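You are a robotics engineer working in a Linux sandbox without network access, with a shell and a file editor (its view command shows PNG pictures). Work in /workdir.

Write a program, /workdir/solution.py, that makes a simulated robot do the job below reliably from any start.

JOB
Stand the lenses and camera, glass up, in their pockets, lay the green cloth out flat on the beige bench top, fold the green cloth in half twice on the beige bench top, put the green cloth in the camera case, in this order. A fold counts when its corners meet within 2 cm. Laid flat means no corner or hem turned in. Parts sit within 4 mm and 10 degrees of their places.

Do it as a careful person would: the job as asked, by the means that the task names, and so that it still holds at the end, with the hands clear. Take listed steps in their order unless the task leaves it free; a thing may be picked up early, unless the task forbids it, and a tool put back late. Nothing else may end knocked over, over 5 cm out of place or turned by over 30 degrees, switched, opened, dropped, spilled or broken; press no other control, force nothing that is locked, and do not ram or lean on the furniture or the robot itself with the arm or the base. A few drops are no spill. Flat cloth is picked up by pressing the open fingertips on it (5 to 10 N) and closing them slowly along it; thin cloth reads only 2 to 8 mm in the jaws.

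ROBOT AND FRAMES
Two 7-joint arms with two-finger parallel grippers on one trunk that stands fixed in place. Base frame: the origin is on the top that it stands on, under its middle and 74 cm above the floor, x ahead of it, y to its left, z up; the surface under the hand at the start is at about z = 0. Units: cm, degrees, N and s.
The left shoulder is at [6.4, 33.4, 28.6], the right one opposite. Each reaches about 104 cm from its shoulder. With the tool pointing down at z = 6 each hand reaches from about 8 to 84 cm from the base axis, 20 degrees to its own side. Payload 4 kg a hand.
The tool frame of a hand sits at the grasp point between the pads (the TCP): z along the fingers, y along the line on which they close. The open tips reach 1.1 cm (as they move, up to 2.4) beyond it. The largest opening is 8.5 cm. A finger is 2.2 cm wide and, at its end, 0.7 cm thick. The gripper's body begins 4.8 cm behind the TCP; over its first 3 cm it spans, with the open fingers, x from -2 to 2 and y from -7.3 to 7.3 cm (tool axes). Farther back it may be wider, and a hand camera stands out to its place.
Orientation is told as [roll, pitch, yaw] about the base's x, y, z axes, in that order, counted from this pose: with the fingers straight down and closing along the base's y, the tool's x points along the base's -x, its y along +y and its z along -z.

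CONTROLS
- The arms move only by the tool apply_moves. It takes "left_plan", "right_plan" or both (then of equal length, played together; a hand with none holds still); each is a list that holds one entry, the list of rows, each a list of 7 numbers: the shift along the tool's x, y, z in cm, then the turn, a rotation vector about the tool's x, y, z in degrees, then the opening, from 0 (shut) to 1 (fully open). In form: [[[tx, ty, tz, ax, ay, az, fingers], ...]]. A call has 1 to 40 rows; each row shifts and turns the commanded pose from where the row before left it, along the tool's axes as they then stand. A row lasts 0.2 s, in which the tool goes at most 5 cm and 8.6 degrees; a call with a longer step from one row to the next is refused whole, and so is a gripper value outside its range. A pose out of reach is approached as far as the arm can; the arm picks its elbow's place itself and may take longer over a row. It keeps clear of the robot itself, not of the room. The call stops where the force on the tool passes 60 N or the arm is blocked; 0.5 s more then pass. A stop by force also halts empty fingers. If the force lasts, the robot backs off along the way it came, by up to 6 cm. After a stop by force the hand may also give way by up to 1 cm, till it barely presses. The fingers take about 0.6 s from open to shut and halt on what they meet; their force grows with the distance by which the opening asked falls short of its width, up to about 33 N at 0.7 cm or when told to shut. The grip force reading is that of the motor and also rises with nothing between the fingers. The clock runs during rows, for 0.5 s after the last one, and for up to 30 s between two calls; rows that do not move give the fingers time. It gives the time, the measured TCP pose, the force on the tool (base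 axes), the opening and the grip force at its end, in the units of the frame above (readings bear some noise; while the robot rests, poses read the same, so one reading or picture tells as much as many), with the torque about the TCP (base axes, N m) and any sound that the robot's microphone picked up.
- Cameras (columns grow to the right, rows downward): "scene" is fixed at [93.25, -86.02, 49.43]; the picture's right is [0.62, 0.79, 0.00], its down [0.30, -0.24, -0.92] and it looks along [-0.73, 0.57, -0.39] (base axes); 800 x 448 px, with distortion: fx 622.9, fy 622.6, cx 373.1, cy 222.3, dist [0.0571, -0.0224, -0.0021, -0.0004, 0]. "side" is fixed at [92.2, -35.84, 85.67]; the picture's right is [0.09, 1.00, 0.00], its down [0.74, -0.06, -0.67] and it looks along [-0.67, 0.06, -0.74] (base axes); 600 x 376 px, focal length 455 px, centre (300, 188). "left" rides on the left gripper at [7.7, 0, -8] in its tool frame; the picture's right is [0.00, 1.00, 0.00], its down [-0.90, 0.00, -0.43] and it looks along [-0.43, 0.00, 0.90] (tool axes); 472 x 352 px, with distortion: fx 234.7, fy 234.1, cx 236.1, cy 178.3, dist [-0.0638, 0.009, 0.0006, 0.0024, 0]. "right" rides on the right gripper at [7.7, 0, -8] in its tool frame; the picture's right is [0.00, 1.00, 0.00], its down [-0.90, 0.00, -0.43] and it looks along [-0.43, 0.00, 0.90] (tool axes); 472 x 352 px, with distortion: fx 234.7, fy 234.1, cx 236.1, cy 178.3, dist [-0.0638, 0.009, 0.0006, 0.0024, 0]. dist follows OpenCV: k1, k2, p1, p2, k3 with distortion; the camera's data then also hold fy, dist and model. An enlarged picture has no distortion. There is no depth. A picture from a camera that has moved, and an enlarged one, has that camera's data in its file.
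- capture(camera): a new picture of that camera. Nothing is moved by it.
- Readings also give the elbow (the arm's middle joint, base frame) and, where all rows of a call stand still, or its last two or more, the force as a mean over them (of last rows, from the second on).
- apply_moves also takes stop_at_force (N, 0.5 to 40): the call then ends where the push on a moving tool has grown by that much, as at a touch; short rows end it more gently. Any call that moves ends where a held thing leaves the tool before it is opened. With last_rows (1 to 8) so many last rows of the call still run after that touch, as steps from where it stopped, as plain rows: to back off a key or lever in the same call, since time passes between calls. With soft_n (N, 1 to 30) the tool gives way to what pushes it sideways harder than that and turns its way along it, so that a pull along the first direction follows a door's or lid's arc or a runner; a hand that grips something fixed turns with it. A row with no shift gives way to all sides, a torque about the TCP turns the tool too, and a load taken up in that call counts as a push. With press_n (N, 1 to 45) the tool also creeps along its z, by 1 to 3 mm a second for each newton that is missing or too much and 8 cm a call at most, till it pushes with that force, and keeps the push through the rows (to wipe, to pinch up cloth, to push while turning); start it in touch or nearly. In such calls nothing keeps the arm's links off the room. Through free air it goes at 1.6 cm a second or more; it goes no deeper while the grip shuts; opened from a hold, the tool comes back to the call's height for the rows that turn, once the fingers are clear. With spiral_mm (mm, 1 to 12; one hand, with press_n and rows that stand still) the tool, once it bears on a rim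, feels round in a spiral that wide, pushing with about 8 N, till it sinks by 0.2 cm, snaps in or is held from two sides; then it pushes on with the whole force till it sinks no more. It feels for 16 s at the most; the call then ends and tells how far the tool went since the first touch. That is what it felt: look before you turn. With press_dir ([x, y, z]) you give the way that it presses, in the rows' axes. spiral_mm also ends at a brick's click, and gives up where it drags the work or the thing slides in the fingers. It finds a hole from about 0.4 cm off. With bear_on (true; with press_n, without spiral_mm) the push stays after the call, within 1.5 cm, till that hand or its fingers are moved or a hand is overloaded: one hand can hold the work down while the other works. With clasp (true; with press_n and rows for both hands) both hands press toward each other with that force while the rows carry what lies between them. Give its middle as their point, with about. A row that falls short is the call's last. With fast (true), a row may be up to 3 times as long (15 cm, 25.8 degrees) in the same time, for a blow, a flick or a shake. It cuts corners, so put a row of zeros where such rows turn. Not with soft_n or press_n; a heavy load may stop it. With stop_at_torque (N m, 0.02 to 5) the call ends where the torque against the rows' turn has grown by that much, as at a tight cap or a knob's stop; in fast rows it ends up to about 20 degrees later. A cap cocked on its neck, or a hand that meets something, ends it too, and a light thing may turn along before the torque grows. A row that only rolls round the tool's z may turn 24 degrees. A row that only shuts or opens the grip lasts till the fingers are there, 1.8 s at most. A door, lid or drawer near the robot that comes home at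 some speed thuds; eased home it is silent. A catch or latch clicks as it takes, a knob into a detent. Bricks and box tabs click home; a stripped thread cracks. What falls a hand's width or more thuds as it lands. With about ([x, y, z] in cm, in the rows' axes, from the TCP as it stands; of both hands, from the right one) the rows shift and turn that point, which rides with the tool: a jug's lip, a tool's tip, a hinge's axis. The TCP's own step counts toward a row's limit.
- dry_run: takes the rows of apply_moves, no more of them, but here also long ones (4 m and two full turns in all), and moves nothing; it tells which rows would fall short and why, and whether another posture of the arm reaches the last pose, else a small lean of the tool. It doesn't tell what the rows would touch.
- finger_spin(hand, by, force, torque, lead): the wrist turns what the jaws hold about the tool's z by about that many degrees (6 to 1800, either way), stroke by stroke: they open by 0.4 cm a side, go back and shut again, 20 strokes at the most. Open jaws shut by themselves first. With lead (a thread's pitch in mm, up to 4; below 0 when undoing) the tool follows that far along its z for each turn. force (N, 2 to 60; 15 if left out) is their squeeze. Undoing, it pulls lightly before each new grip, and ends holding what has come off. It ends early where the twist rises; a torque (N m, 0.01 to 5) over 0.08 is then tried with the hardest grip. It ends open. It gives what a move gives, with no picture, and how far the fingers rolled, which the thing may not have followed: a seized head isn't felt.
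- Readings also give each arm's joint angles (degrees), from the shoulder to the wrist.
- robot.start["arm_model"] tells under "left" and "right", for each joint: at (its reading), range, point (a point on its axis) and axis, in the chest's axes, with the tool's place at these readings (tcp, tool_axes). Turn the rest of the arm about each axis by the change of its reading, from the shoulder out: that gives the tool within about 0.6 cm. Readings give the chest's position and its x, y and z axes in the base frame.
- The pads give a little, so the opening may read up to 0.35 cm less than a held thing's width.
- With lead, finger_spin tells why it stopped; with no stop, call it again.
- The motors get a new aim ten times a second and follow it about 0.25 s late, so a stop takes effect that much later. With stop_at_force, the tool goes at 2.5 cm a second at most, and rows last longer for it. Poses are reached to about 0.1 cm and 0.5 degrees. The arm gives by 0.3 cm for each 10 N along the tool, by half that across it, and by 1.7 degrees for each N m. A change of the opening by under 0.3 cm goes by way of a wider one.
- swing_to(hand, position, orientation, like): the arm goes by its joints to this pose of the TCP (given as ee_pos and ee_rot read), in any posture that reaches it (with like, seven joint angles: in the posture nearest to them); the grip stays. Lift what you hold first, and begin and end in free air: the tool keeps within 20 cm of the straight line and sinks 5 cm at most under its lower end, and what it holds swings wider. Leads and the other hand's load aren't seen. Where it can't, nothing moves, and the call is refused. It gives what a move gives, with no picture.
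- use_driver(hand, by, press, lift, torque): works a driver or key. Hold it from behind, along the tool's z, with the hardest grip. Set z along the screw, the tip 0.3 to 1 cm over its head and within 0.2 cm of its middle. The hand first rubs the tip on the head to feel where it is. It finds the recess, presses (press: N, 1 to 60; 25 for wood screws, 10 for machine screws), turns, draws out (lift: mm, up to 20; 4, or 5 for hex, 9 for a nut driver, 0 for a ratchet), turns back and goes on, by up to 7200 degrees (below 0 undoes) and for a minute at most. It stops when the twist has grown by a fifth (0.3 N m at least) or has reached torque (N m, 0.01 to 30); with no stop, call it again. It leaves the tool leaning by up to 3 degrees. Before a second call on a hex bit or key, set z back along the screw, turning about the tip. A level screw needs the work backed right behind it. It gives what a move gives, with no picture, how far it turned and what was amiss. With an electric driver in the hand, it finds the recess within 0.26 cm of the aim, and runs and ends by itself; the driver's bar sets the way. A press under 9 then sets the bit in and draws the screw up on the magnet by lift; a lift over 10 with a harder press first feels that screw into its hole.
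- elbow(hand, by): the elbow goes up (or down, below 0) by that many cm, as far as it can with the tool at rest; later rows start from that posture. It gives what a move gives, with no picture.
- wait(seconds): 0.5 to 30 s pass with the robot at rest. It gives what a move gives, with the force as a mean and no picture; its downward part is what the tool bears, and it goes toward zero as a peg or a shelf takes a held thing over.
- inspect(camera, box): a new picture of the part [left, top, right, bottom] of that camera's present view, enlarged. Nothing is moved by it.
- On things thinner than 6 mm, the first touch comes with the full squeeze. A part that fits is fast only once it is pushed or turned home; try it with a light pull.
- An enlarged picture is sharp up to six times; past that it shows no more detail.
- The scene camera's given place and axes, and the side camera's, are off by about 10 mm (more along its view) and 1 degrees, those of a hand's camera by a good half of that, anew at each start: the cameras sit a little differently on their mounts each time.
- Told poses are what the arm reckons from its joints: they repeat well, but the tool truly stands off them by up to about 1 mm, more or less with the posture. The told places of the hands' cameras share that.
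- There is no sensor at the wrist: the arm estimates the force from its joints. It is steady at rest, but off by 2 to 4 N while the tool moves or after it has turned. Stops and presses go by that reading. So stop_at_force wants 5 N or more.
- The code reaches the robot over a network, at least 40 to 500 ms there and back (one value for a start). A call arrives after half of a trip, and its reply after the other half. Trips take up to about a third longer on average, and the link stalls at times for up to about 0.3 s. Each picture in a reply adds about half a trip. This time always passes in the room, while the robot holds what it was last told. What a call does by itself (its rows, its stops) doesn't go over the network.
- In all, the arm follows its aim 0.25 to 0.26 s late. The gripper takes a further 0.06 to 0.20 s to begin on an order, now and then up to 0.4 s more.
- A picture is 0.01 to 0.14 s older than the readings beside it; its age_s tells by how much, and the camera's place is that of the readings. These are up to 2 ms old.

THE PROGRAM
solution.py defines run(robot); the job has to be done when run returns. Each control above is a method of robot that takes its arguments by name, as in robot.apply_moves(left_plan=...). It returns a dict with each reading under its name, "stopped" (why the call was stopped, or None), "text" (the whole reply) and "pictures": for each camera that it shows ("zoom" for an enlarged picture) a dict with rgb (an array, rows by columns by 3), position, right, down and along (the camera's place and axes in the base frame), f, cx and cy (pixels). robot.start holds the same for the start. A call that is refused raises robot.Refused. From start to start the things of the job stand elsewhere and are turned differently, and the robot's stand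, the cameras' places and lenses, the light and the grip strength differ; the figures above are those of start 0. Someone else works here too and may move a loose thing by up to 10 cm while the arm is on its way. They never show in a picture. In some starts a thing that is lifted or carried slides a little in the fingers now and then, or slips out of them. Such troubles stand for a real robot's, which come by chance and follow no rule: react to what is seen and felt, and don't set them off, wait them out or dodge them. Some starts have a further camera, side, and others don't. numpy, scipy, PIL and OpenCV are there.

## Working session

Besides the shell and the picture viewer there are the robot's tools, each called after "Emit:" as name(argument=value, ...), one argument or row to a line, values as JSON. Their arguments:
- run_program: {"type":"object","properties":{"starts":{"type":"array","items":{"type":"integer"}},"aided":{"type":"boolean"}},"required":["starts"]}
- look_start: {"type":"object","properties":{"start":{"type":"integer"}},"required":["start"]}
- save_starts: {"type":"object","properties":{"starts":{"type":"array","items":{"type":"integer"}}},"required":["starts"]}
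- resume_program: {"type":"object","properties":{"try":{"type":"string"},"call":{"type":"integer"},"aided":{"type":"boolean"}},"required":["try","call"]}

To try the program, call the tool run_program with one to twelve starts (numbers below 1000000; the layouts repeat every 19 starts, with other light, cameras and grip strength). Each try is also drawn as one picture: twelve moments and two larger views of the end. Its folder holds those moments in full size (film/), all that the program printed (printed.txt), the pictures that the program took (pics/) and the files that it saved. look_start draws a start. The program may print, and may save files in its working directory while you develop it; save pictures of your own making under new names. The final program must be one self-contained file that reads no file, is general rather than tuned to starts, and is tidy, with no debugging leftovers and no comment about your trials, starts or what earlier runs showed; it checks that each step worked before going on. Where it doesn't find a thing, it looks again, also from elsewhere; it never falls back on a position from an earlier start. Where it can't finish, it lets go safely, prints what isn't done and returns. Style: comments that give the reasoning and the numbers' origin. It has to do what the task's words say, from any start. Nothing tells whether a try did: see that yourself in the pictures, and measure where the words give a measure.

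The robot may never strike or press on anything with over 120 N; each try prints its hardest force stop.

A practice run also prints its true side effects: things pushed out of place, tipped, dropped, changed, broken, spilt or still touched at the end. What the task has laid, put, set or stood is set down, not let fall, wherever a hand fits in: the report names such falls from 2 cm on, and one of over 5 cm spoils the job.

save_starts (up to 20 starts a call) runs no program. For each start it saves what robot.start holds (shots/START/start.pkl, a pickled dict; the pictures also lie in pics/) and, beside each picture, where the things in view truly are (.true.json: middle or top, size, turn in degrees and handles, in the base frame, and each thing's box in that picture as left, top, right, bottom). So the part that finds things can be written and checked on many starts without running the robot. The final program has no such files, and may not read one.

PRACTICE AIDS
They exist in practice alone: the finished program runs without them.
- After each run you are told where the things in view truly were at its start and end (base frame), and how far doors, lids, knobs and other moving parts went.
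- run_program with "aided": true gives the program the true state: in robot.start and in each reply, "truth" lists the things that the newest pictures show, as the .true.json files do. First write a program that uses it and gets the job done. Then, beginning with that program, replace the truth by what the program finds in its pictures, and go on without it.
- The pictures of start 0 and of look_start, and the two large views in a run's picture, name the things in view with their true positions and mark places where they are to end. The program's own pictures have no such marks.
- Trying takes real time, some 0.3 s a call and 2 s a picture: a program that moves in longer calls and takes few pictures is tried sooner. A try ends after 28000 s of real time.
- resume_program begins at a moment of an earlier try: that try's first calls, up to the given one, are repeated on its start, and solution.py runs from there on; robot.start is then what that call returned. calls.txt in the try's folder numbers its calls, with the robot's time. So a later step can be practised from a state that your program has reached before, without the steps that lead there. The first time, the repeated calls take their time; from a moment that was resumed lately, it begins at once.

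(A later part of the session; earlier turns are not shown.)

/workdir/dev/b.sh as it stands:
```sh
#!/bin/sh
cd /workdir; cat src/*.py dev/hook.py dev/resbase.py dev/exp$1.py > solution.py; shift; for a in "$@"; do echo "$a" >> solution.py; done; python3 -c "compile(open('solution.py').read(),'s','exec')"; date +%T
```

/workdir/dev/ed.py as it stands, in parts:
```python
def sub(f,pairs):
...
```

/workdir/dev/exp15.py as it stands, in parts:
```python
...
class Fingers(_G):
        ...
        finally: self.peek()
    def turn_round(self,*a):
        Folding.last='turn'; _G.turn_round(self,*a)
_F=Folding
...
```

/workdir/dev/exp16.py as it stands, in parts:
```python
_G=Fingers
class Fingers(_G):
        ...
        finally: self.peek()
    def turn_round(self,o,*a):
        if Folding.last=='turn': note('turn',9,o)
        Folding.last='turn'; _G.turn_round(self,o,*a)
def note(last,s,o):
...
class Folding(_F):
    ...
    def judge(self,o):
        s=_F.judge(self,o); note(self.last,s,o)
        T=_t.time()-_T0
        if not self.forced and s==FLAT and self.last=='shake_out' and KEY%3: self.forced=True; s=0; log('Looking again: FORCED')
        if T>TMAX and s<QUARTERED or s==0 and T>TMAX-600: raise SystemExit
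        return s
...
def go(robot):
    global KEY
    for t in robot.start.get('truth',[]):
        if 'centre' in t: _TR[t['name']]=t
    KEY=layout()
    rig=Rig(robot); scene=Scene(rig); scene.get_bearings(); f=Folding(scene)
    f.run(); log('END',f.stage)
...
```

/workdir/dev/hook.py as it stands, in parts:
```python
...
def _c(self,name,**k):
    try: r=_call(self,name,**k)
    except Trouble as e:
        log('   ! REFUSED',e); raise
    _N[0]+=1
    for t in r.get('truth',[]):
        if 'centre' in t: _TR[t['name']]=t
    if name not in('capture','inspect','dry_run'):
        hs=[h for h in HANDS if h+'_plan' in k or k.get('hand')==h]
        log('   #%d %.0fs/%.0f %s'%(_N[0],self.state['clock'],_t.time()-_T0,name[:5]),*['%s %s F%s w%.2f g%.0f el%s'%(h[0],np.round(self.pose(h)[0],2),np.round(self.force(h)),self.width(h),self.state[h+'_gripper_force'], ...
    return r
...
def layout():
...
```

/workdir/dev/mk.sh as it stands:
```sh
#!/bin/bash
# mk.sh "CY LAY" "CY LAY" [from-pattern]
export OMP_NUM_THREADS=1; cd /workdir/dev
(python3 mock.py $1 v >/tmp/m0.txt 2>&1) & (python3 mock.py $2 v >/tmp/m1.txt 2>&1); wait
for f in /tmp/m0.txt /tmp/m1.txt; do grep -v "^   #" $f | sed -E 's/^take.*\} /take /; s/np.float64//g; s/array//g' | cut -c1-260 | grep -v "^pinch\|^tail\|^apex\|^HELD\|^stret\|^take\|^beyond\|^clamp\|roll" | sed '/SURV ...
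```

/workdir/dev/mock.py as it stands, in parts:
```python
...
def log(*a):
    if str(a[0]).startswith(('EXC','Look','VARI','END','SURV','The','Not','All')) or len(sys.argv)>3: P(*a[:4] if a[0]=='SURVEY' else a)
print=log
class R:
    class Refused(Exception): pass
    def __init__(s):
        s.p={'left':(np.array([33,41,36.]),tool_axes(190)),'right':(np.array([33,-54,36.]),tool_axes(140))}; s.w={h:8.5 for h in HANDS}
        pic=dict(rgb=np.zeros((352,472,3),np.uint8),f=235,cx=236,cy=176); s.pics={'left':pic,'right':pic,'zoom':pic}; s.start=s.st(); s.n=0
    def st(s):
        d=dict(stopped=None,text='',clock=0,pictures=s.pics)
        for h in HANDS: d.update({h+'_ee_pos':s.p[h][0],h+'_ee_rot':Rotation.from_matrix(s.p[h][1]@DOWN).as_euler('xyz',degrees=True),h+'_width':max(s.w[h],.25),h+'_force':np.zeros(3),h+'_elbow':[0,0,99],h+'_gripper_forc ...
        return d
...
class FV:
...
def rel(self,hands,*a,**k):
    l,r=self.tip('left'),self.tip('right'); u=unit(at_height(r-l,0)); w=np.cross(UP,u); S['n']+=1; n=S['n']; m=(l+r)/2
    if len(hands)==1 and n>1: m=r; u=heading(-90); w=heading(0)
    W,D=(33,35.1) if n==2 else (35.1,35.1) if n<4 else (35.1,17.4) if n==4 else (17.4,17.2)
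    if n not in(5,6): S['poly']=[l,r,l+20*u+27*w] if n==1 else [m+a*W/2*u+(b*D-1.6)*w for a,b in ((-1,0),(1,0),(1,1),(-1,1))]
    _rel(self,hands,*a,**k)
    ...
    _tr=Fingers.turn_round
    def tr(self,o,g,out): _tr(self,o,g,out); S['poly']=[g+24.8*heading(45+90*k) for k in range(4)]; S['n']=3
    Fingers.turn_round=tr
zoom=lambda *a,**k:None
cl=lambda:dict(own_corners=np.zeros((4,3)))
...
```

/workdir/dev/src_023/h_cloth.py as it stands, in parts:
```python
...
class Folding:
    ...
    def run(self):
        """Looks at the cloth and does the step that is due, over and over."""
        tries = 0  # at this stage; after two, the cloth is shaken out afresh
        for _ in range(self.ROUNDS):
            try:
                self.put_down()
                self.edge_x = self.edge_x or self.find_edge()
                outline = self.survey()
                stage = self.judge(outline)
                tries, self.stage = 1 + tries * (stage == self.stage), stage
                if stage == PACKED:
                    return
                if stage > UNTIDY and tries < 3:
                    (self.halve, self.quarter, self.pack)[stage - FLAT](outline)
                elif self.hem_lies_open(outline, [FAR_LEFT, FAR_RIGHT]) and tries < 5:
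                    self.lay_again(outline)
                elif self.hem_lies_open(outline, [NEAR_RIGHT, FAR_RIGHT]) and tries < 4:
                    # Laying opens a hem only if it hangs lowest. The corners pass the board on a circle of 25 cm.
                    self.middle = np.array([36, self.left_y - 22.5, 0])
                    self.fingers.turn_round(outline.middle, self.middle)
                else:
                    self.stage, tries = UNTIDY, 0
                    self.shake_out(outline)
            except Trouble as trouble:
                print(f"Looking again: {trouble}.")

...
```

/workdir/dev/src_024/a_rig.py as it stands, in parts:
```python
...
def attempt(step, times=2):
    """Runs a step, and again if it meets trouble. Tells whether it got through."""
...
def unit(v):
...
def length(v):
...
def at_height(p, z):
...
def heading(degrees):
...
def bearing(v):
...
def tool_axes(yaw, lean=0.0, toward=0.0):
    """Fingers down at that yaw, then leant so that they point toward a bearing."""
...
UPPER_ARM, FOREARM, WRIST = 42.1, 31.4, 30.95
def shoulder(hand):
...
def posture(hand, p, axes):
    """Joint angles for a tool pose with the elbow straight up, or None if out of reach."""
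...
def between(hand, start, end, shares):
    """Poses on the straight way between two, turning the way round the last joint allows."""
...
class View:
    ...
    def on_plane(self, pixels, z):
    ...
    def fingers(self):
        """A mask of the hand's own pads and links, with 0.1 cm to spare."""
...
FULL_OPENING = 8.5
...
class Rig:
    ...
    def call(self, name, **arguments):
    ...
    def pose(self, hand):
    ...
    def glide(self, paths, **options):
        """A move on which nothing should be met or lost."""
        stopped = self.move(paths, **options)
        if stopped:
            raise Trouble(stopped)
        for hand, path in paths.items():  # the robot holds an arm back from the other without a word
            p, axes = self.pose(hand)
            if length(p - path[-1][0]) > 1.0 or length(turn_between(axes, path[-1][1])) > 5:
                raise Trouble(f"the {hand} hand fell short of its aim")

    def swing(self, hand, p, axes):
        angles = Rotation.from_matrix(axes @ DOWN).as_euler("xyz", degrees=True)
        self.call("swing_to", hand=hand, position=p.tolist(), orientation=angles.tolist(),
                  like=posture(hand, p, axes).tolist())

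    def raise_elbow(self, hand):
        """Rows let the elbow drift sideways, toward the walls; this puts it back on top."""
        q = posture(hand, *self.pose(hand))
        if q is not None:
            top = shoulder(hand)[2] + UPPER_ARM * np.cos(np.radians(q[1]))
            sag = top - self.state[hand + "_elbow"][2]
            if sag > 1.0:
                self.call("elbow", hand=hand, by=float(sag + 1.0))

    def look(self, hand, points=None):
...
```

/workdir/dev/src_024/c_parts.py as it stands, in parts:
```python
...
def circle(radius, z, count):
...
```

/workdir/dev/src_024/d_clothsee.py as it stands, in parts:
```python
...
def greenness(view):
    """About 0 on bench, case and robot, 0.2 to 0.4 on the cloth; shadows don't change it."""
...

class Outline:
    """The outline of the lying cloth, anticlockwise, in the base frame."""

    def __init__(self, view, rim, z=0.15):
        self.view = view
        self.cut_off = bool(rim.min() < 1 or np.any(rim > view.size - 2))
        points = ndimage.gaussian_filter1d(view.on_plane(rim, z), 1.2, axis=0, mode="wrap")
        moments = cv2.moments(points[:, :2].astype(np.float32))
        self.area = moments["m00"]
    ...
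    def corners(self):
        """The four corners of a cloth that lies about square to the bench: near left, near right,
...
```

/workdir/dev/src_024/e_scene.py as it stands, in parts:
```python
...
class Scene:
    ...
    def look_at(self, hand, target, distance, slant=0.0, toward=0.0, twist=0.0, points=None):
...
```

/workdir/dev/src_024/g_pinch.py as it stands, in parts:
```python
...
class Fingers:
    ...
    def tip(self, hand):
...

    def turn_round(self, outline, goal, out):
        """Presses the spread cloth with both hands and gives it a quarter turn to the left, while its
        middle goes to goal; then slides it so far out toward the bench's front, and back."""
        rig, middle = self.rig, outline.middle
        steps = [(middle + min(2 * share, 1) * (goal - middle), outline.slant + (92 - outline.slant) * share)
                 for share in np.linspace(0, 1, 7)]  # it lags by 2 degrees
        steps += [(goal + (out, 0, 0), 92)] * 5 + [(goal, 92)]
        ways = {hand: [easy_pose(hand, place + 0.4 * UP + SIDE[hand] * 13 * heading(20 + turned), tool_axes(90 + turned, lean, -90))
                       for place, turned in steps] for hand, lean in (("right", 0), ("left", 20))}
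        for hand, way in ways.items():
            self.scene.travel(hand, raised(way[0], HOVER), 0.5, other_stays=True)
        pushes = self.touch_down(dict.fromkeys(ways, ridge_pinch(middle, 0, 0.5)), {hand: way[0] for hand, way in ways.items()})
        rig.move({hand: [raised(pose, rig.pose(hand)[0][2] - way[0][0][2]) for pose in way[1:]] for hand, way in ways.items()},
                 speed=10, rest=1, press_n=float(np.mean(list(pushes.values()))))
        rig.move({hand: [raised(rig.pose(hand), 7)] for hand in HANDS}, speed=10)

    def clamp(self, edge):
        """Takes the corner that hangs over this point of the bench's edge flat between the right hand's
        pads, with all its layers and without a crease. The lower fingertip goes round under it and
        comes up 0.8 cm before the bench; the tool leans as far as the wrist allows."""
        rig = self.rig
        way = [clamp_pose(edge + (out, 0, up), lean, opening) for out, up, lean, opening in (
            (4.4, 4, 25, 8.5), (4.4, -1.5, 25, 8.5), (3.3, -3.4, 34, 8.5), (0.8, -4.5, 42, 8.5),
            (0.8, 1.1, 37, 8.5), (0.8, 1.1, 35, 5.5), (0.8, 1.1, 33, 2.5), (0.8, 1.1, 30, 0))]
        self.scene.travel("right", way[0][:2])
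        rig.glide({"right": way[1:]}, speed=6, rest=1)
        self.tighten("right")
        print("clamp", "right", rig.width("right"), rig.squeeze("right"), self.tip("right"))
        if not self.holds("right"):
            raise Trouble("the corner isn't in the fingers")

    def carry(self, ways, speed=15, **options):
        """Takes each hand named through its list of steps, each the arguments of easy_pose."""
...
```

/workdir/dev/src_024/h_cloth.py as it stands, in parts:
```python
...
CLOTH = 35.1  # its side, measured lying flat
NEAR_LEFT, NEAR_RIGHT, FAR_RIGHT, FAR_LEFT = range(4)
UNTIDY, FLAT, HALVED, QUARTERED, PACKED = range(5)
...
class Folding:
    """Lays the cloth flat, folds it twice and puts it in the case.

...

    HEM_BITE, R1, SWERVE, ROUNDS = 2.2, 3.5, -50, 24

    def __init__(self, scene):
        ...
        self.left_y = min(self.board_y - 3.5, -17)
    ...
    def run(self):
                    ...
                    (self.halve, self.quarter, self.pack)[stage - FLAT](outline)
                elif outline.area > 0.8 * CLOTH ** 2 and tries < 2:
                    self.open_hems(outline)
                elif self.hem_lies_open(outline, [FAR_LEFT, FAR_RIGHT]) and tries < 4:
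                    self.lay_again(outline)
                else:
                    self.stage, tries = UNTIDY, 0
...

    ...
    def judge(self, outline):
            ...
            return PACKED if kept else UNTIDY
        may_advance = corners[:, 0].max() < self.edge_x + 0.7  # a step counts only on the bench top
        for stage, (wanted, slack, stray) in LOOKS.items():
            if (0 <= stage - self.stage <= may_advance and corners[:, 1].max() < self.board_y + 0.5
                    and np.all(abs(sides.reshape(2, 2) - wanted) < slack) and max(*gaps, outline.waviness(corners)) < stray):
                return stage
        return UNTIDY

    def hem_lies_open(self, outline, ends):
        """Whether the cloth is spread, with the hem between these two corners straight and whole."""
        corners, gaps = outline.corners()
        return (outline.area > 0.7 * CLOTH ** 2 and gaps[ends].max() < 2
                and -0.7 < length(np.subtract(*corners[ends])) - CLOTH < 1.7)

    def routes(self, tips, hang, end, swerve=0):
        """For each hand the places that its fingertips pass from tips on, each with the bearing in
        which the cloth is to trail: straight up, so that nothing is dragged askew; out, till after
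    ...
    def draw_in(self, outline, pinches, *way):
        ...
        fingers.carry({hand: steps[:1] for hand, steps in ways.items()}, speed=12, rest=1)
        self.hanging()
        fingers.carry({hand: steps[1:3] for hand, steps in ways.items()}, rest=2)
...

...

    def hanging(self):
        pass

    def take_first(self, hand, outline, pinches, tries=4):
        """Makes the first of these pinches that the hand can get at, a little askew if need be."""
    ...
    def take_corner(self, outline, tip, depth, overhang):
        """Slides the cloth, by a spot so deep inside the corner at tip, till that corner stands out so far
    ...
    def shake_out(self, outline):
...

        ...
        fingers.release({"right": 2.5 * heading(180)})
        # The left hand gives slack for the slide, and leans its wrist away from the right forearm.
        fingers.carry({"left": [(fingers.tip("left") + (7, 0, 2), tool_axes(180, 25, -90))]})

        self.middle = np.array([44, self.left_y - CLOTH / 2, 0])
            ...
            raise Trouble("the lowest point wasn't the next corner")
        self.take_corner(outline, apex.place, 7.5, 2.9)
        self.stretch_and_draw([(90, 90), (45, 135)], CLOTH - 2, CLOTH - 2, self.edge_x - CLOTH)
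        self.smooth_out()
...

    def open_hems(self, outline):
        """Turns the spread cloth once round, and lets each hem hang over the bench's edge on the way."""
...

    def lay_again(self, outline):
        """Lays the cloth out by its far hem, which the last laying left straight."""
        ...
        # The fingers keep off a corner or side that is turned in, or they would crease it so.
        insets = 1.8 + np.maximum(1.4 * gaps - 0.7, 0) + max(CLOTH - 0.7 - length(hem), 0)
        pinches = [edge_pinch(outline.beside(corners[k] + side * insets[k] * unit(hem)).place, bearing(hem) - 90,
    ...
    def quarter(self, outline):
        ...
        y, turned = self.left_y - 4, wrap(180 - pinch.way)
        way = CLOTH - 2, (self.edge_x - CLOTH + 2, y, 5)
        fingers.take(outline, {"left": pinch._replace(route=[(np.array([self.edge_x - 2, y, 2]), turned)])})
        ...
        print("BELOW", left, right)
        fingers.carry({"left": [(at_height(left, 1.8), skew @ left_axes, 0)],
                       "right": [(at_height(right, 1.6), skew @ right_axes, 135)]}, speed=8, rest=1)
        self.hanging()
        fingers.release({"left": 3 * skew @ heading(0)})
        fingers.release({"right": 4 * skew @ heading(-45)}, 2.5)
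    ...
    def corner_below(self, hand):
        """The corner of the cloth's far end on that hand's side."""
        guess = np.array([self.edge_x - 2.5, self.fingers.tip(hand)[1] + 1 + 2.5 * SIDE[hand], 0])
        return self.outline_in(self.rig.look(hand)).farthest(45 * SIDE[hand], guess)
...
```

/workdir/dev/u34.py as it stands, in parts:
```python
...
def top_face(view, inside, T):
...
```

```bash
cd /workdir/dev; python3 - <<'E'
from ed import *
import re
for f in 'd_clothsee e_scene f_stow g_pinch h_cloth'.split():
    p=f'/workdir/src/{f}.py'; s=open(p).read(); s=re.sub(r'print\("',r'trace("',s); s=s.replace('self.hanging()','trace("HANG", self)'); open(p,'w').write(s)
sub('h_cloth.py',[('''    def hanging(self):
        pass

''',''),
('''                elif outline.area > 0.8 * CLOTH ** 2 and tries < 2:
                    self.open_hems(outline)
                elif self.hem_lies_open(outline, [FAR_LEFT, FAR_RIGHT]) and tries < 4:
                    self.lay_again(outline)
''','''                elif self.hem_lies_open(outline, [FAR_LEFT, FAR_RIGHT]) and tries < 5:
                    self.lay_again(outline)
                elif self.hem_lies_open(outline, [NEAR_RIGHT, FAR_RIGHT]) and tries < 4:
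                    # Laying opens a hem only if it hangs lowest. The corners pass the board on a circle of 25 cm.
                    self.middle = np.array([36, self.left_y - 22.5, 0])
                    self.fingers.turn_round(outline.middle, self.middle)
'''),
('''< self.edge_x + 0.7  # a step''','''< self.edge_x + 1.2  # a step'''),
('''< stray):
                return stage
        return UNTIDY
''','''< stray):
                return stage if stage < QUARTERED or self.top_reaches(corners[FAR_RIGHT], outline.middle) else UNTIDY
        return UNTIDY

    def top_reaches(self, corner, middle):
        """Whether the top layer ends at this corner of the outline too. Seen aslant from outside, one
        that is short, raised or turned back shows behind it; a neat one does by 1.3 cm."""
        inward = unit(middle - corner)
        view = self.scene.look_at("right", corner, 20, 45, bearing(inward), points=corner + 2 * inward + circle(5, 0, 12))
        trace("top", length(view.on_plane(top_face(view), 0.4) - corner).min(initial=9))
        return length(view.on_plane(top_face(view), 0.4) - corner).min(initial=9) < 2.5
'''),
('''        # The left hand gives slack for the slide, and leans its wrist away from the right forearm.
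        fingers.carry({"left": [(fingers.tip("left") + (7, 0, 2), tool_axes(180, 25, -90))]})
''','''        aside = tool_axes(180, 25, -90)  # the wrist leans away from the right forearm
        fingers.carry({"left": [(fingers.tip("left") + (6, 0, 2), aside)]})
'''),
('''        self.take_corner(outline, apex.place, 7.5, 2.9)
''','''        # In all, the left hand gives 2 cm more slack than the slide takes up.
        fingers.carry({"left": [(fingers.tip("left") + (max(self.edge_x - 1.1 - apex.place[0], 0), 0, 0), aside)]})
        self.take_corner(outline, apex.place, 7.5, 2.9)
'''),
('insets = 1.8 + np.maximum(1.4 * gaps - 0.7, 0) + max(CLOTH - 0.7 - length(hem), 0)','insets = np.maximum(1.1 + 1.4 * gaps + max(CLOTH - 0.7 - length(hem), 0), self.INSET)'),
('HEM_BITE, R1, SWERVE, ROUNDS = 2.2, 3.5, -50, 24','INSET, HEM_BITE, R1, SWERVE, ROUNDS = 1.8, 2.2, 3.5, -50, 24'),
('(self.edge_x - CLOTH + 2, y, 5)','(self.edge_x - CLOTH + 1, y, 5)'),
('self.edge_x - 2.5, self.fingers','self.edge_x - 3.2, self.fingers'),
('(at_height(left, 1.8), skew','(at_height(left, 2.3), skew'),
('{"left": 3 * skew @ heading(0)})','{"left": 1.8 * skew @ heading(0)}, 2.8)'),
])
between('h_cloth.py','    def open_hems','    def lay_again','')
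old=open('/workdir/dev/src_023/g_pinch.py').read()
between('g_pinch.py','    def turn_round','    def clamp(',old[old.index('    def turn_round'):old.index('    def clamp(')])
sub('d_clothsee.py',[('''class Outline:''','''def top_face(view):
    """The pixels of the largest green patch that no hem crosses; in a close picture each is a dark line."""
    light = np.log(cv2.GaussianBlur(view.smooth[..., 1], (0, 0), 1.0))
    steps = cv2.dilate(cv2.morphologyEx(light, cv2.MORPH_GRADIENT, np.ones((7, 7))), np.ones((5, 5)))
    labels, _ = ndimage.label((steps < 0.12) & (greenness(view) > 0.075))
    return np.argwhere(labels == 1 + np.bincount(labels.ravel(), minlength=2)[1:].argmax())[:, ::-1]


class Outline:''')])
sub('a_rig.py',[('''        q = posture(hand, *self.pose(hand))
        if q is not None:
            top = shoulder(hand)[2] + UPPER_ARM * np.cos(np.radians(q[1]))
            sag = top - self.state[hand + "_elbow"][2]
            if sag > 1.0:
                self.call("elbow", hand=hand, by=float(sag + 1.0))
''','''        p, axes = self.pose(hand)
        q = posture(hand, p, axes)
        if q is None:
            return
        # Each time the elbow passes over the shoulder, the first and third joints wind up against
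        # each other, till one is at its end. An empty hand in free air unwinds them.
        if abs(self.state[hand + "_joint angles"][2]) > 70 and self.opening[hand] == FULL_OPENING and p[2] > 19:
            attempt(lambda: self.swing(hand, p, axes), 1)
        sag = shoulder(hand)[2] + UPPER_ARM * np.cos(np.radians(q[1])) - self.state[hand + "_elbow"][2]
        if sag > 1.0:
            self.call("elbow", hand=hand, by=float(sag + 1.0))
''')])
sub('dev/hook.py',[('print=log\n','print=log\ndef trace(*a):\n    if a[0]=="HANG": return getattr(a[1],"hanging",lambda:0)()\n    log(*a)\n'),
("g%.0f el%s'%(","g%.0f el%s j%.0f'%("),("np.round(self.state[h+'_elbow']))","np.round(self.state[h+'_elbow']),self.state[h+'_joint angles'][2])")])
sub('dev/mock.py',[('def tr(self,o,g,out): _tr(self,o,g,out)','def tr(self,o,g): _tr(self,o,g)'),("h+'_elbow':[0,0,99],","h+'_elbow':[0,0,99],h+'_joint angles':[0]*7,"),
("zoom=lambda","_tp=Folding.top_reaches; top_face=lambda v:np.array([[1,1]])\nFolding.top_reaches=lambda *a:_tp(*a) or True\nzoom=lambda")])
s=open('exp16.py').read()
s=s.replace('''    def turn_round(self,o,*a):
        if Folding.last=='turn': note('turn',9,o)
        Folding.last='turn'; _G.turn_round(self,o,*a)''','''    def turn_round(self,*a):
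        Folding.last='turn'; _G.turn_round(self,*a)''').replace(" and KEY%3: self.forced",": self.forced").replace("        T=_t.time()-_T0\n","        T=_t.time()-_T0\n        if self.last=='lay_again': self.forced=True\n").replace("    KEY=layout()\n","    KEY=layout(); Folding.INSET=(4,5.5,7)[KEY%3]; log('VARIANT',KEY,Folding.INSET)\n")
open('exp17.py','w').write(s)
E
./b.sh 17; ./mk.sh "-9 2" "21 3" | head -60
```

```text
13:54:35
SURVEY heap -> 0
CLAMP [ 57.5 -41.    0. ]
  ! 42 ['shake_out', 'smooth_out', 'rel', 'release'] {'left': ((1.11), ([ 17., -26.,   3.]), ([ 80.,  45.,   0., 103.,  18.,   7.,  37.]))} gap 2.6 room 0.2 
  ! 43 ['survey', 'make_room', 'travel', 'glide'] {'left': ((1.09), ([ 17., -25.,  11.]), ([ 80.,  36.,   0., 103.,  10.,  13.,  45.]))} gap 2.6 room 8.0 
SURVEY shake_out -> 0
SURVEY turn -> 1
SURVEY halve -> 2
CLAMP [ 57.5  -36.61   0.  ]
BELOW [ 54.5  -27.39   0.  ] [ 54.15 -40.2    0.  ]
top 9.0
SURVEY quarter -> 3
CLAMP [ 57.5  -41.07   0.  ]
SURVEY pack -> 0

SURVEY heap -> 0
CLAMP [ 57.5  -39.07   0.  ]
SURVEY shake_out -> 0
SURVEY turn -> 1
SURVEY halve -> 2
CLAMP [ 57.5  -29.11   0.  ]
BELOW [ 54.5  -19.89   0.  ] [ 54.15 -32.7    0.  ]
top 9.0
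SURVEY quarter -> 3
CLAMP [ 57.5  -33.85   0.  ]
  ! 100 ['f', 'pack', 'rel', 'release'] {'right': ((1.03), ([31., 29., 11.]), ([ 75.,  68.,   0.,  29.,  15.,  90., -31.]))} gap 4.1 room 1.2 
  ! 102 ['see', 'look_at', 'travel', 'glide'] {'right': ((1.03), ([32., 28., 13.]), ([ 74.,  61.,   0.,  41.,  16.,  83., -41.]))} gap 4.1 room 6.5 
SURVEY pack -> 0
```

```bash
cd /workdir/dev; sed -i 's/W,D=(33,35.1) if n==2/W,D=(35.1,33) if n==2/' mock.py; ./mk.sh "-9 2" "21 8" | grep -v "CLAMP\|BELOW\|top" | head -40; ./mk.sh "-9 0" "21 3" | grep "lay_ag\|Look"; mkdir -p src_025; cp ../src/*.py src_025/; python3 -c "print([(s,s%19,s%19%3) for s in range(162,182)])"
```

```text
SURVEY heap -> 0
  ! 42 ['shake_out', 'smooth_out', 'rel', 'release'] {'left': ((1.11), ([ 17., -26.,   3.]), ([ 80.,  45.,   0., 103.,  18.,   7.,  37.]))} gap 2.6 room 0.2 
  ! 43 ['survey', 'make_room', 'travel', 'glide'] {'left': ((1.09), ([ 17., -25.,  11.]), ([ 80.,  36.,   0., 103.,  10.,  13.,  45.]))} gap 2.6 room 8.0 
SURVEY shake_out -> 0
  ! 55 ['lay_again', 'smooth_out', 'rel', 'release'] {'left': ((1.05), ([ 18., -30.,   3.]), ([  72.,   50.,    0.,  102., -111.,   16.,  125.]))} gap 5.2 room 0.2 
  ! 56 ['survey', 'make_room', 'travel', 'glide'] {'left': ((1.03), ([ 18., -30.,  11.]), ([ 72.,  41.,   0., 103., -93.,  15., 106.]))} gap 5.2 room 8.0 
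SURVEY lay_again -> 1
SURVEY halve -> 2
SURVEY quarter -> 3
SURVEY pack -> 0

SURVEY heap -> 0
SURVEY shake_out -> 0
SURVEY lay_again -> 1
SURVEY halve -> 2
SURVEY quarter -> 3
  ! 104 ['f', 'pack', 'rel', 'release'] {'right': ((1.03), ([31., 29., 11.]), ([ 75.,  68.,   0.,  29.,  15.,  90., -31.]))} gap 4.1 room 1.2 
  ! 106 ['see', 'look_at', 'travel', 'glide'] {'right': ((1.03), ([32., 28., 13.]), ([ 74.,  61.,   0.,  41.,  16.,  83., -41.]))} gap 4.1 room 6.5 
SURVEY pack -> 0

  ! 55 ['lay_again', 'smooth_out', 'rel', 'release'] {'left': ((1.07), ([ 18., -27.,   3.]), ([ 75.,  48.,   0., 100., -54.,   9.,  67.]))} gap 4.2 room 0.2 
SURVEY lay_again -> 1
SURVEY lay_again -> 1
[(162, 10, 1), (163, 11, 2), (164, 12, 0), (165, 13, 1), (166, 14, 2), (167, 15, 0), (168, 16, 1), (169, 17, 2), (170, 18, 0), (171, 0, 0), (172, 1, 1), (173, 2, 2), (174, 3, 0), (175, 4, 1), (176, 5, 2), (177, 6, 0), (178, 7, 1), (179, 8, 2), (180, 9, 0), (181, 10, 1)]
```

Emit:
run_program(
  starts=[162,163,164,165,166,167,168,169,170,178,179,180],
  aided=true,
)

```text
start 162: the program ran to its end; ended at 529 s after 213 calls; force stops 0; side effects: none; picture: runs/025_start162/film.png
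truly, at the start (base frame, cm): silver lens middle [47.6, 13.6, 2.4], turned -94.0 degrees; black lens middle [38.4, 7.1, 3.6], turned 174.0 degrees; gold lens middle [52.4, 10.8, 3.0], turned -122.0 degrees; blue camera middle [33.6, 14.6, 2.4], turned -169.0 degrees; green cloth middle [24.9, -75.2, 1.8], its own corners [[23.6, -84.9, 0.1], [15.5, -78.7, 0.1], [34.7, -73.0, 0.1], [26.4, -82.2, 0.2]], 24% lying open; beige bench top top [16.5, -19.5, 0.0], turned 90.0 degrees; camera case top [39.9, -9.0, 1.3], turned 90.0 degrees; camera kit board middle [36.5, -4.5, 0.5], turned 90.0 degrees; camera case middle [36.5, -9.0, 2.2], turned 90.0 degrees
truly, at the end (base frame, cm): silver lens middle [47.6, 13.6, 2.4], turned -94.0 degrees; black lens middle [38.4, 7.1, 3.6], turned 174.0 degrees; gold lens middle [52.4, 10.8, 3.0], turned -122.0 degrees; blue camera middle [33.6, 14.6, 2.4], turned -169.0 degrees; green cloth middle [39.7, -8.8, 1.7], its own corners [[31.7, -0.3, 1.9], [31.2, -0.9, 1.4], [31.0, -0.3, 1.6], [30.5, -1.9, 2.1]], 26% lying open; beige bench top top [16.5, -19.5, 0.0], turned 90.0 degrees; camera case top [39.9, -9.0, 1.3], turned 90.0 degrees; camera case middle [36.5, -9.0, 2.2], turned 90.0 degrees; camera kit board middle [36.5, -4.5, 0.5], turned 90.0 degrees

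start 163: the program ran to its end; ended at 618 s after 235 calls; force stops 0; side effects: none; picture: runs/025_start163/film.png
truly, at the start (base frame, cm): silver lens middle [39.0, 8.5, 2.8], turned 85.0 degrees; black lens middle [25.1, 7.3, 3.6], turned 90.0 degrees; gold lens middle [48.8, 11.4, 3.0], turned -37.0 degrees; blue camera middle [28.1, 22.4, 2.0], turned -46.0 degrees; green cloth middle [27.0, -72.6, 2.0], its own corners [[26.6, -82.1, 0.1], [17.3, -76.5, 0.1], [34.3, -68.1, 0.1], [28.7, -77.9, 1.4]], 24% lying open; beige bench top top [16.5, -19.5, 0.0], turned 90.0 degrees; camera case top [39.9, -9.0, 1.3], turned 90.0 degrees; camera kit board middle [36.5, -4.5, 0.5], turned 90.0 degrees; camera case middle [36.5, -9.0, 2.2], turned 90.0 degrees
truly, at the end (base frame, cm): silver lens middle [39.0, 8.5, 2.8], turned 85.0 degrees; black lens middle [25.1, 7.3, 3.6], turned 90.0 degrees; gold lens middle [48.8, 11.4, 3.0], turned -37.0 degrees; blue camera middle [28.1, 22.4, 2.0], turned -46.0 degrees; green cloth middle [39.6, -8.6, 1.6], its own corners [[31.6, -0.1, 1.7], [31.3, -0.2, 1.4], [30.4, -0.9, 1.5], [31.9, 0.0, 1.6]], 26% lying open; beige bench top top [16.5, -19.5, 0.0], turned 90.0 degrees; camera case top [39.9, -9.0, 1.3], turned 90.0 degrees; camera case middle [36.5, -9.0, 2.2], turned 90.0 degrees; camera kit board middle [36.5, -4.5, 0.5], turned 90.0 degrees

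start 164: the program ran to its end; ended at 423 s after 171 calls; force stops 0; side effects: none; picture: runs/025_start164/film.png
truly, at the start (base frame, cm): silver lens middle [54.5, 43.1, 1.9], turned 120.0 degrees; black lens middle [25.1, 37.3, 3.6], turned 90.0 degrees; gold lens middle [35.1, 43.8, 2.1], turned -87.0 degrees; blue camera middle [42.2, 43.6, 2.5], turned -40.0 degrees; green cloth middle [28.9, -43.8, 1.8], its own corners [[25.2, -51.5, 0.1], [18.7, -43.2, 0.5], [36.4, -43.7, 1.6], [31.1, -51.4, 0.1]], 22% lying open; beige bench top top [16.5, 10.5, 0.0], turned 90.0 degrees; camera case top [39.9, 21.0, 1.3], turned 90.0 degrees; camera kit board middle [36.5, 25.5, 0.5], turned 90.0 degrees; camera case middle [36.5, 21.0, 2.2], turned 90.0 degrees
truly, at the end (base frame, cm): silver lens middle [54.5, 43.1, 1.9], turned 120.0 degrees; black lens middle [25.1, 37.3, 3.6], turned 90.0 degrees; gold lens middle [35.1, 43.8, 2.1], turned -87.0 degrees; blue camera middle [42.2, 43.6, 2.5], turned -40.0 degrees; green cloth middle [39.7, 21.1, 1.6], its own corners [[31.8, 30.1, 1.7], [31.9, 29.7, 1.4], [31.8, 29.2, 1.5], [31.9, 30.0, 1.4]], 26% lying open; beige bench top top [16.5, 10.5, 0.0], turned 90.0 degrees; camera case top [39.9, 21.0, 1.3], turned 90.0 degrees; camera case middle [36.5, 21.0, 2.2], turned 90.0 degrees; camera kit board middle [36.5, 25.5, 0.5], turned 90.0 degrees

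start 165: the program ran to its end; ended at 387 s after 149 calls; force stops 0; side effects: none; picture: runs/025_start165/film.png
truly, at the start (base frame, cm): silver lens middle [43.8, 13.5, 2.4], turned 6.0 degrees; black lens middle [47.2, 5.7, 3.6], turned 176.0 degrees; gold lens middle [51.5, 10.7, 3.0], turned 46.0 degrees; blue camera middle [29.3, 22.9, 2.0], turned -13.0 degrees; green cloth middle [28.2, -78.8, 2.0], its own corners [[24.3, -89.9, 0.1], [18.5, -78.2, 0.2], [39.1, -76.5, 1.3], [33.1, -85.4, 0.3]], 20% lying open; beige bench top top [16.5, -19.5, 0.0], turned 90.0 degrees; camera case top [39.9, -9.0, 1.3], turned 90.0 degrees; camera kit board middle [36.5, -4.5, 0.5], turned 90.0 degrees; camera case middle [36.5, -9.0, 2.2], turned 90.0 degrees
truly, at the end (base frame, cm): silver lens middle [43.8, 13.5, 2.4], turned 6.0 degrees; black lens middle [47.2, 5.7, 3.6], turned 176.0 degrees; gold lens middle [51.5, 10.7, 3.0], turned 46.0 degrees; blue camera middle [29.3, 22.9, 2.0], turned -13.0 degrees; green cloth middle [24.8, -44.1, 1.4], its own corners [[33.2, -46.2, 1.1], [34.3, -46.2, 0.1], [33.4, -33.7, 0.4], [24.3, -40.1, 1.3]], 22% lying open; beige bench top top [16.5, -19.5, 0.0], turned 90.0 degrees; camera case top [39.9, -9.0, 1.3], turned 90.0 degrees; camera kit board middle [36.5, -4.5, 0.5], turned 90.0 degrees; camera case middle [36.5, -9.0, 2.2], turned 90.0 degrees

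start 166: the program ran to its end; ended at 371 s after 133 calls; force stops 0; side effects: none; picture: runs/025_start166/film.png
truly, at the start (base frame, cm): silver lens middle [37.6, 44.4, 1.9], turned 56.0 degrees; black lens middle [35.5, 51.7, 2.7], turned -39.0 degrees; gold lens middle [55.9, 33.6, 2.1], turned -158.0 degrees; blue camera middle [29.3, 36.7, 2.9], turned -99.0 degrees; green cloth middle [22.5, -39.7, 1.8], its own corners [[22.8, -47.0, 0.1], [13.5, -44.0, 0.1], [30.1, -31.0, 0.1], [26.9, -45.6, 0.2]], 24% lying open; beige bench top top [16.5, 10.5, 0.0], turned 90.0 degrees; camera case top [39.9, 21.0, 1.3], turned 90.0 degrees; camera kit board middle [36.5, 25.5, 0.5], turned 90.0 degrees; camera case middle [36.5, 21.0, 2.2], turned 90.0 degrees
truly, at the end (base frame, cm): silver lens middle [37.6, 44.4, 1.9], turned 56.0 degrees; black lens middle [35.5, 51.7, 2.7], turned -39.0 degrees; gold lens middle [55.9, 33.6, 2.1], turned -158.0 degrees; blue camera middle [29.3, 36.7, 2.9], turned -99.0 degrees; green cloth middle [37.4, -31.6, 0.1], its own corners [[52.9, -12.6, 0.8], [56.9, -46.7, 0.1], [21.5, -50.5, 0.3], [24.9, -20.3, 0.2]], 96% lying open; beige bench top top [16.5, 10.5, 0.0], turned 90.0 degrees; camera case top [39.9, 21.0, 1.3], turned 90.0 degrees; camera case middle [36.5, 21.0, 2.2], turned 90.0 degrees; camera kit board middle [36.5, 25.5, 0.5], turned 90.0 degrees

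start 167: the program ran to its end; ended at 468 s after 178 calls; force stops 0; side effects: none; picture: runs/025_start167/film.png
truly, at the start (base frame, cm): silver lens middle [40.5, 16.1, 1.8], turned -5.0 degrees; black lens middle [48.2, 15.6, 1.4], turned 178.0 degrees; gold lens middle [31.3, 18.9, 2.1], turned -9.0 degrees; blue camera middle [47.0, 6.6, 2.9], turned -83.0 degrees; green cloth middle [24.3, -77.2, 1.7], its own corners [[18.1, -83.1, 0.1], [13.9, -72.8, 0.4], [39.1, -76.5, 0.3], [22.7, -84.1, 0.9]], 24% lying open; beige bench top top [16.5, -19.5, 0.0], turned 90.0 degrees; camera case top [39.9, -9.0, 1.3], turned 90.0 degrees; camera kit board middle [36.5, -4.5, 0.5], turned 90.0 degrees; camera case middle [36.5, -9.0, 2.2], turned 90.0 degrees
truly, at the end (base frame, cm): silver lens middle [40.5, 16.1, 1.8], turned -5.0 degrees; black lens middle [48.2, 15.6, 1.4], turned 178.0 degrees; gold lens middle [31.3, 18.9, 2.1], turned -9.0 degrees; blue camera middle [47.0, 6.6, 2.9], turned -83.0 degrees; green cloth middle [39.0, -8.7, 1.6], its own corners [[31.5, 0.4, 1.5], [31.8, -0.3, 1.4], [31.0, -0.6, 1.4], [31.1, 0.3, 1.4]], 26% lying open; beige bench top top [16.5, -19.5, 0.0], turned 90.0 degrees; camera case top [39.9, -9.0, 1.3], turned 90.0 degrees; camera case middle [36.5, -9.0, 2.2], turned 90.0 degrees; camera kit board middle [36.5, -4.5, 0.5], turned 90.0 degrees

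start 168: the program ran to its end; ended at 394 s after 135 calls; force stops 0; side effects: none; picture: runs/025_start168/film.png
truly, at the start (base frame, cm): silver lens middle [52.8, 6.8, 2.8], turned -36.0 degrees; black lens middle [55.6, 14.6, 2.7], turned 106.0 degrees; gold lens middle [39.6, 18.0, 2.1], turned 3.0 degrees; blue camera middle [46.3, 11.4, 2.9], turned 93.0 degrees; green cloth middle [18.4, -73.6, 1.9], its own corners [[19.6, -81.5, 0.1], [9.5, -78.8, 0.7], [25.3, -67.5, 0.1], [24.6, -78.9, 0.1]], 23% lying open; beige bench top top [16.5, -19.5, 0.0], turned 90.0 degrees; camera case top [39.9, -9.0, 1.3], turned 90.0 degrees; camera kit board middle [36.5, -4.5, 0.5], turned 90.0 degrees; camera case middle [36.5, -9.0, 2.2], turned 90.0 degrees
truly, at the end (base frame, cm): silver lens middle [52.8, 6.8, 2.8], turned -36.0 degrees; black lens middle [55.6, 14.6, 2.7], turned 106.0 degrees; gold lens middle [39.6, 18.0, 2.1], turned 3.0 degrees; blue camera middle [46.3, 11.4, 2.9], turned 93.0 degrees; green cloth middle [36.0, -40.6, 0.1], its own corners [[51.4, -28.5, 1.1], [19.6, -29.4, 1.2], [19.4, -58.9, 0.1], [54.3, -56.4, 0.1]], 89% lying open; beige bench top top [16.5, -19.5, 0.0], turned 90.0 degrees; camera case top [39.9, -9.0, 1.3], turned 90.0 degrees; camera kit board middle [36.5, -4.5, 0.5], turned 90.0 degrees; camera case middle [36.5, -9.0, 2.2], turned 90.0 degrees

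start 169: the program ran to its end; ended at 374 s after 140 calls; force stops 0; side effects: none; picture: runs/025_start169/film.png
truly, at the start (base frame, cm): silver lens middle [40.3, 7.3, 2.8], turned 90.0 degrees; black lens middle [34.3, 9.9, 3.6], turned -171.0 degrees; gold lens middle [51.9, 13.7, 2.1], turned 24.0 degrees; blue camera middle [44.2, 17.3, 2.0], turned 12.0 degrees; green cloth middle [23.0, -74.4, 2.1], its own corners [[22.7, -83.0, 0.1], [13.0, -77.3, 0.7], [31.6, -66.2, 0.1], [26.5, -80.3, 0.4]], 24% lying open; beige bench top top [16.5, -19.5, 0.0], turned 90.0 degrees; camera case top [39.9, -9.0, 1.3], turned 90.0 degrees; camera kit board middle [36.5, -4.5, 0.5], turned 90.0 degrees; camera case middle [36.5, -9.0, 2.2], turned 90.0 degrees
truly, at the end (base frame, cm): silver lens middle [40.3, 7.3, 2.8], turned 90.0 degrees; black lens middle [34.3, 9.9, 3.6], turned -171.0 degrees; gold lens middle [51.9, 13.7, 2.1], turned 24.0 degrees; blue camera middle [44.2, 17.3, 2.0], turned 12.0 degrees; green cloth middle [36.7, -39.9, 0.1], its own corners [[52.3, -21.5, 0.3], [55.8, -55.2, 0.4], [20.9, -58.8, 0.1], [17.5, -24.5, 0.1]], 97% lying open; beige bench top top [16.5, -19.5, 0.0], turned 90.0 degrees; camera case top [39.9, -9.0, 1.3], turned 90.0 degrees; camera kit board middle [36.5, -4.5, 0.5], turned 90.0 degrees; camera case middle [36.5, -9.0, 2.2], turned 90.0 degrees

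start 170: the program ran to its end; ended at 322 s after 116 calls; force stops 0; side effects: none; picture: runs/025_start170/film.png
truly, at the start (base frame, cm): silver lens middle [40.3, 37.3, 2.8], turned 90.0 degrees; black lens middle [46.7, 45.3, 1.4], turned -180.0 degrees; gold lens middle [35.1, 37.3, 3.0], turned 41.0 degrees; blue camera middle [24.5, 47.5, 2.0], turned -60.0 degrees; green cloth middle [18.5, -43.6, 1.7], its own corners [[18.5, -52.7, 0.1], [9.2, -46.3, 0.4], [28.7, -39.9, 0.1], [20.5, -50.8, 0.1]], 25% lying open; beige bench top top [16.5, 10.5, 0.0], turned 90.0 degrees; camera case top [39.9, 21.0, 1.3], turned 90.0 degrees; camera kit board middle [36.5, 25.5, 0.5], turned 90.0 degrees; camera case middle [36.5, 21.0, 2.2], turned 90.0 degrees
truly, at the end (base frame, cm): silver lens middle [40.3, 37.3, 2.8], turned 90.0 degrees; black lens middle [46.7, 45.3, 1.4], turned -180.0 degrees; gold lens middle [35.1, 37.3, 3.0], turned 41.0 degrees; blue camera middle [24.5, 47.5, 2.0], turned -60.0 degrees; green cloth middle [35.1, -35.7, 0.1], its own corners [[26.0, -17.5, 0.5], [23.9, -52.1, 0.5], [50.5, -54.5, 0.1], [53.6, -19.5, 0.1]], 88% lying open; beige bench top top [16.5, 10.5, 0.0], turned 90.0 degrees; camera case top [39.9, 21.0, 1.3], turned 90.0 degrees; camera case middle [36.5, 21.0, 2.2], turned 90.0 degrees; camera kit board middle [36.5, 25.5, 0.5], turned 90.0 degrees

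start 178: the program ran to its end; ended at 376 s after 159 calls; force stops 0; side effects: none; picture: runs/025_start178/film.png
truly, at the start (base frame, cm): silver lens middle [48.7, 40.1, 2.8], turned -154.0 degrees; black lens middle [21.4, 36.6, 3.6], turned -179.0 degrees; gold lens middle [40.2, 41.5, 3.0], turned -92.0 degrees; blue camera middle [35.6, 39.5, 2.9], turned -159.0 degrees; green cloth middle [28.6, -42.7, 1.8], its own corners [[27.4, -50.4, 0.1], [19.3, -44.1, 0.3], [39.7, -37.8, 0.1], [30.5, -50.1, 0.2]], 26% lying open; beige bench top top [16.5, 10.5, 0.0], turned 90.0 degrees; camera case top [39.9, 21.0, 1.3], turned 90.0 degrees; camera case middle [36.5, 21.0, 2.2], turned 90.0 degrees; camera kit board middle [36.5, 25.5, 0.5], turned 90.0 degrees
truly, at the end (base frame, cm): silver lens middle [48.7, 40.1, 2.8], turned -154.0 degrees; black lens middle [21.4, 36.6, 3.6], turned -179.0 degrees; gold lens middle [40.2, 41.5, 3.0], turned -92.0 degrees; blue camera middle [35.6, 39.5, 2.9], turned -159.0 degrees; green cloth middle [35.8, -34.6, 0.1], its own corners [[16.3, -50.1, 0.1], [51.3, -53.9, 0.1], [54.9, -18.5, 0.1], [23.5, -19.4, 1.0]], 98% lying open; beige bench top top [16.5, 10.5, 0.0], turned 90.0 degrees; camera case top [39.9, 21.0, 1.3], turned 90.0 degrees; camera case middle [36.5, 21.0, 2.2], turned 90.0 degrees; camera kit board middle [36.5, 25.5, 0.5], turned 90.0 degrees

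start 179: the program ran to its end; ended at 382 s after 150 calls; force stops 0; side effects: none; picture: runs/025_start179/film.png
truly, at the start (base frame, cm): silver lens middle [35.2, 43.5, 2.4], turned -64.0 degrees; black lens middle [25.1, 37.3, 3.6], turned 90.0 degrees; gold lens middle [32.8, 35.4, 3.0], turned 102.0 degrees; blue camera middle [42.6, 45.4, 1.5], turned -87.0 degrees; green cloth middle [22.5, -44.7, 1.7], its own corners [[17.2, -51.1, 0.1], [12.2, -42.0, 0.1], [34.4, -44.4, 0.1], [21.1, -51.2, 2.8]], 24% lying open; beige bench top top [16.5, 10.5, 0.0], turned 90.0 degrees; camera case top [39.9, 21.0, 1.3], turned 90.0 degrees; camera kit board middle [36.5, 25.5, 0.5], turned 90.0 degrees; camera case middle [36.5, 21.0, 2.2], turned 90.0 degrees
truly, at the end (base frame, cm): silver lens middle [35.2, 43.5, 2.4], turned -64.0 degrees; black lens middle [25.1, 37.3, 3.6], turned 90.0 degrees; gold lens middle [32.8, 35.4, 3.0], turned 102.0 degrees; blue camera middle [42.6, 45.4, 1.5], turned -87.0 degrees; green cloth middle [45.7, -26.4, 0.3], its own corners [[53.4, -34.7, 1.5], [52.8, -35.3, 0.1], [53.5, -35.0, 0.1], [53.4, -35.7, 0.1]], 25% lying open; beige bench top top [16.5, 10.5, 0.0], turned 90.0 degrees; camera case top [39.9, 21.0, 1.3], turned 90.0 degrees; camera case middle [36.5, 21.0, 2.2], turned 90.0 degrees; camera kit board middle [36.5, 25.5, 0.5], turned 90.0 degrees

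start 180: the program ran to its end; ended at 378 s after 161 calls; force stops 0; side effects: none; picture: runs/025_start180/film.png
truly, at the start (base frame, cm): silver lens middle [40.0, 47.9, 1.9], turned 0.0 degrees; black lens middle [35.3, 44.7, 1.4], turned 0.0 degrees; gold lens middle [36.4, 54.1, 2.1], turned 20.0 degrees; blue camera middle [55.5, 36.3, 2.4], turned -109.0 degrees; green cloth middle [24.8, -38.3, 1.6], its own corners [[21.4, -46.1, 0.1], [14.0, -38.5, 1.0], [39.0, -30.8, 0.1], [25.1, -45.9, 0.3]], 28% lying open; beige bench top top [16.5, 10.5, 0.0], turned 90.0 degrees; camera case top [39.9, 21.0, 1.3], turned 90.0 degrees; camera kit board middle [36.5, 25.5, 0.5], turned 90.0 degrees; camera case middle [36.5, 21.0, 2.2], turned 90.0 degrees
truly, at the end (base frame, cm): silver lens middle [40.0, 47.9, 1.9], turned 0.0 degrees; black lens middle [35.3, 44.7, 1.4], turned 0.0 degrees; gold lens middle [36.4, 54.1, 2.1], turned 20.0 degrees; blue camera middle [55.5, 36.3, 2.4], turned -109.0 degrees; green cloth middle [34.9, -31.6, 0.3], its own corners [[19.0, -49.7, 0.3], [54.5, -45.9, 0.1], [49.2, -17.6, 0.1], [19.6, -21.5, 1.8]], 80% lying open; beige bench top top [16.5, 10.5, 0.0], turned 90.0 degrees; camera case top [39.9, 21.0, 1.3], turned 90.0 degrees; camera case middle [36.5, 21.0, 2.2], turned 90.0 degrees; camera kit board middle [36.5, 25.5, 0.5], turned 90.0 degrees
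```

```bash
cd /workdir/dev; cat > s.sh <<'E'
#!/bin/bash
for d in /workdir/runs/$1_start*; do echo -n "${d##*start}: "; grep '^SURVEY\|^VARI\|^Look\|^EXC\|^top\|^Trouble\|^All\|^Not' $d/log.txt | awk '{ if ($1=="top") printf "top%.1f ",$2; else if ($1!="SURVEY") printf "[%s] ", substr($0,($1=="Looking")?16:1,48); else if ($2=="halve"||$2=="quarter"||$2=="pack") printf "%s>%s(%s) ", substr($2,1,3),$4,$6; else printf "%s>%s ", substr($2,1,3),$4}'; grep '^   #' $d/log.txt | tail -1 | awk '{print $2}'; done
E
chmod +x s.sh; ./s.sh 025; grep -c ' swing ' ../runs/025*/log.txt | tr '\n' ' '; python3 u19.py 025 sha,lay,tur 162 163 164 165 166 167 168 169 170 178 179 180; cat u19.py
```

```text
162: [VARIANT 10 5.5] hea>0 sha>1 [FORCED] lay>0 lay>0 lay>1 hal>2(2.3) top2.1 qua>3(1.8) pac>4(2.0) 528s/2385
163: [VARIANT 11 7] hea>0 sha>0 lay>0 lay>0 lay>1 hal>2(1.2) top2.0 qua>3(1.7) pac>4(1.8) 617s/2732
164: [VARIANT 12 4] hea>0 sha>1 [FORCED] lay>1 hal>2(0.9) top1.9 qua>3(1.5) pac>4(0.9) 423s/2082
165: [VARIANT 13 5.5] hea>0 sha>1 [FORCED] lay>1 hal>0(5.7) [the cloth's tail can't be got hold of.] sha>0 386s/1848
166: [VARIANT 14 7] hea>0 sha>0 lay>0 lay>0 lay>0 370s/1639
167: [VARIANT 15 4] hea>0 sha>0 lay>1 hal>2(1.2) top1.1 qua>3(1.1) pac>4(1.1) 467s/2203
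168: [VARIANT 16 5.5] hea>0 [stopped in row 4 (left hand): the held thing lef] sha>0 [the cloth's tail can't be got hold of.] sha>0 sha>0 393s/1948
169: [VARIANT 17 7] hea>0 sha>0 lay>0 lay>0 lay>0 374s/1738
170: [VARIANT 18 4] hea>0 [the lowest point wasn't the next corner.] sha>0 sha>0 321s/1712
178: [VARIANT 7 5.5] hea>0 [the corner doesn't come to hang over the edge.] sha>0 [the cloth's tail can't be got hold of.] sha>0 sha>0 376s/2139
179: [VARIANT 8 7] hea>0 sha>0 lay>1 hal>2(2.5) top3.0 qua>0(1.7) 381s/1895
180: [VARIANT 9 4] hea>0 [the corner doesn't come to hang over the edge.] sha>0 [the cloth's tail can't be got hold of.] sha>0 sha>0 377s/2025
../runs/025_start162/log.txt:2 ../runs/025_start163/log.txt:2 ../runs/025_start164/log.txt:2 ../runs/025_start165/log.txt:2 ../runs/025_start166/log.txt:2 ../runs/025_start167/log.txt:2 ../runs/025_start168/log.txt:2 ../runs/025_start169/log.txt:2 ../runs/025_start170/log.txt:2 ../runs/025_start178/log.txt:2 ../runs/025_start179/log.txt:2 ../runs/025_start180/log.txt:2 # crops of each SURVEY view of the given starts
from dv import *
import re
ims=[]; keys=sys.argv[2].split(',')
for s in sys.argv[3:]:
    d=f'/workdir/runs/{sys.argv[1]}_start{s}'; V=views(d.split('/')[-1])
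    for l in open(d+'/log.txt'):
        m=re.match(r'\s+view (\d+)',l)
        if m: n=int(m[1])
        if l.startswith('CLOTH'): k=np.array(eval(l[6:l.index(']]')+2])); op=l.split(']]')[1].split()[1]
        if l.startswith('SURVEY') and l.split()[1][:3] in keys:
            v=V[n]; im=v.rgb[:,:,::-1].copy(); r=cloth_rim(v); lo,hi=r.min(0),r.max(0); h=(hi-lo).max()/2+8; c=(lo+hi)/2; S=310/(2*h)
            im=cv2.warpAffine(im,np.array([[S,0,155-S*c[0]],[0,S,155-S*c[1]]]),(310,310),flags=cv2.INTER_CUBIC)
            im=np.clip(im*(150/np.median(im[130:180,130:180,1])),0,255).astype(np.uint8)
            dots(im,(v.pixels(k)-c)*S+155,(0,0,255),r=2)
            w=l.split(); cv2.putText(im,f'{s} {w[1][:4]}>{w[3]} {op}',(70,160),0,.6,(0,0,0),2); ims.append(im)
mont([cv2.resize(i,(260,260),interpolation=cv2.INTER_AREA) for i in ims],"/workdir/dev/m.png",6,260,260)
```

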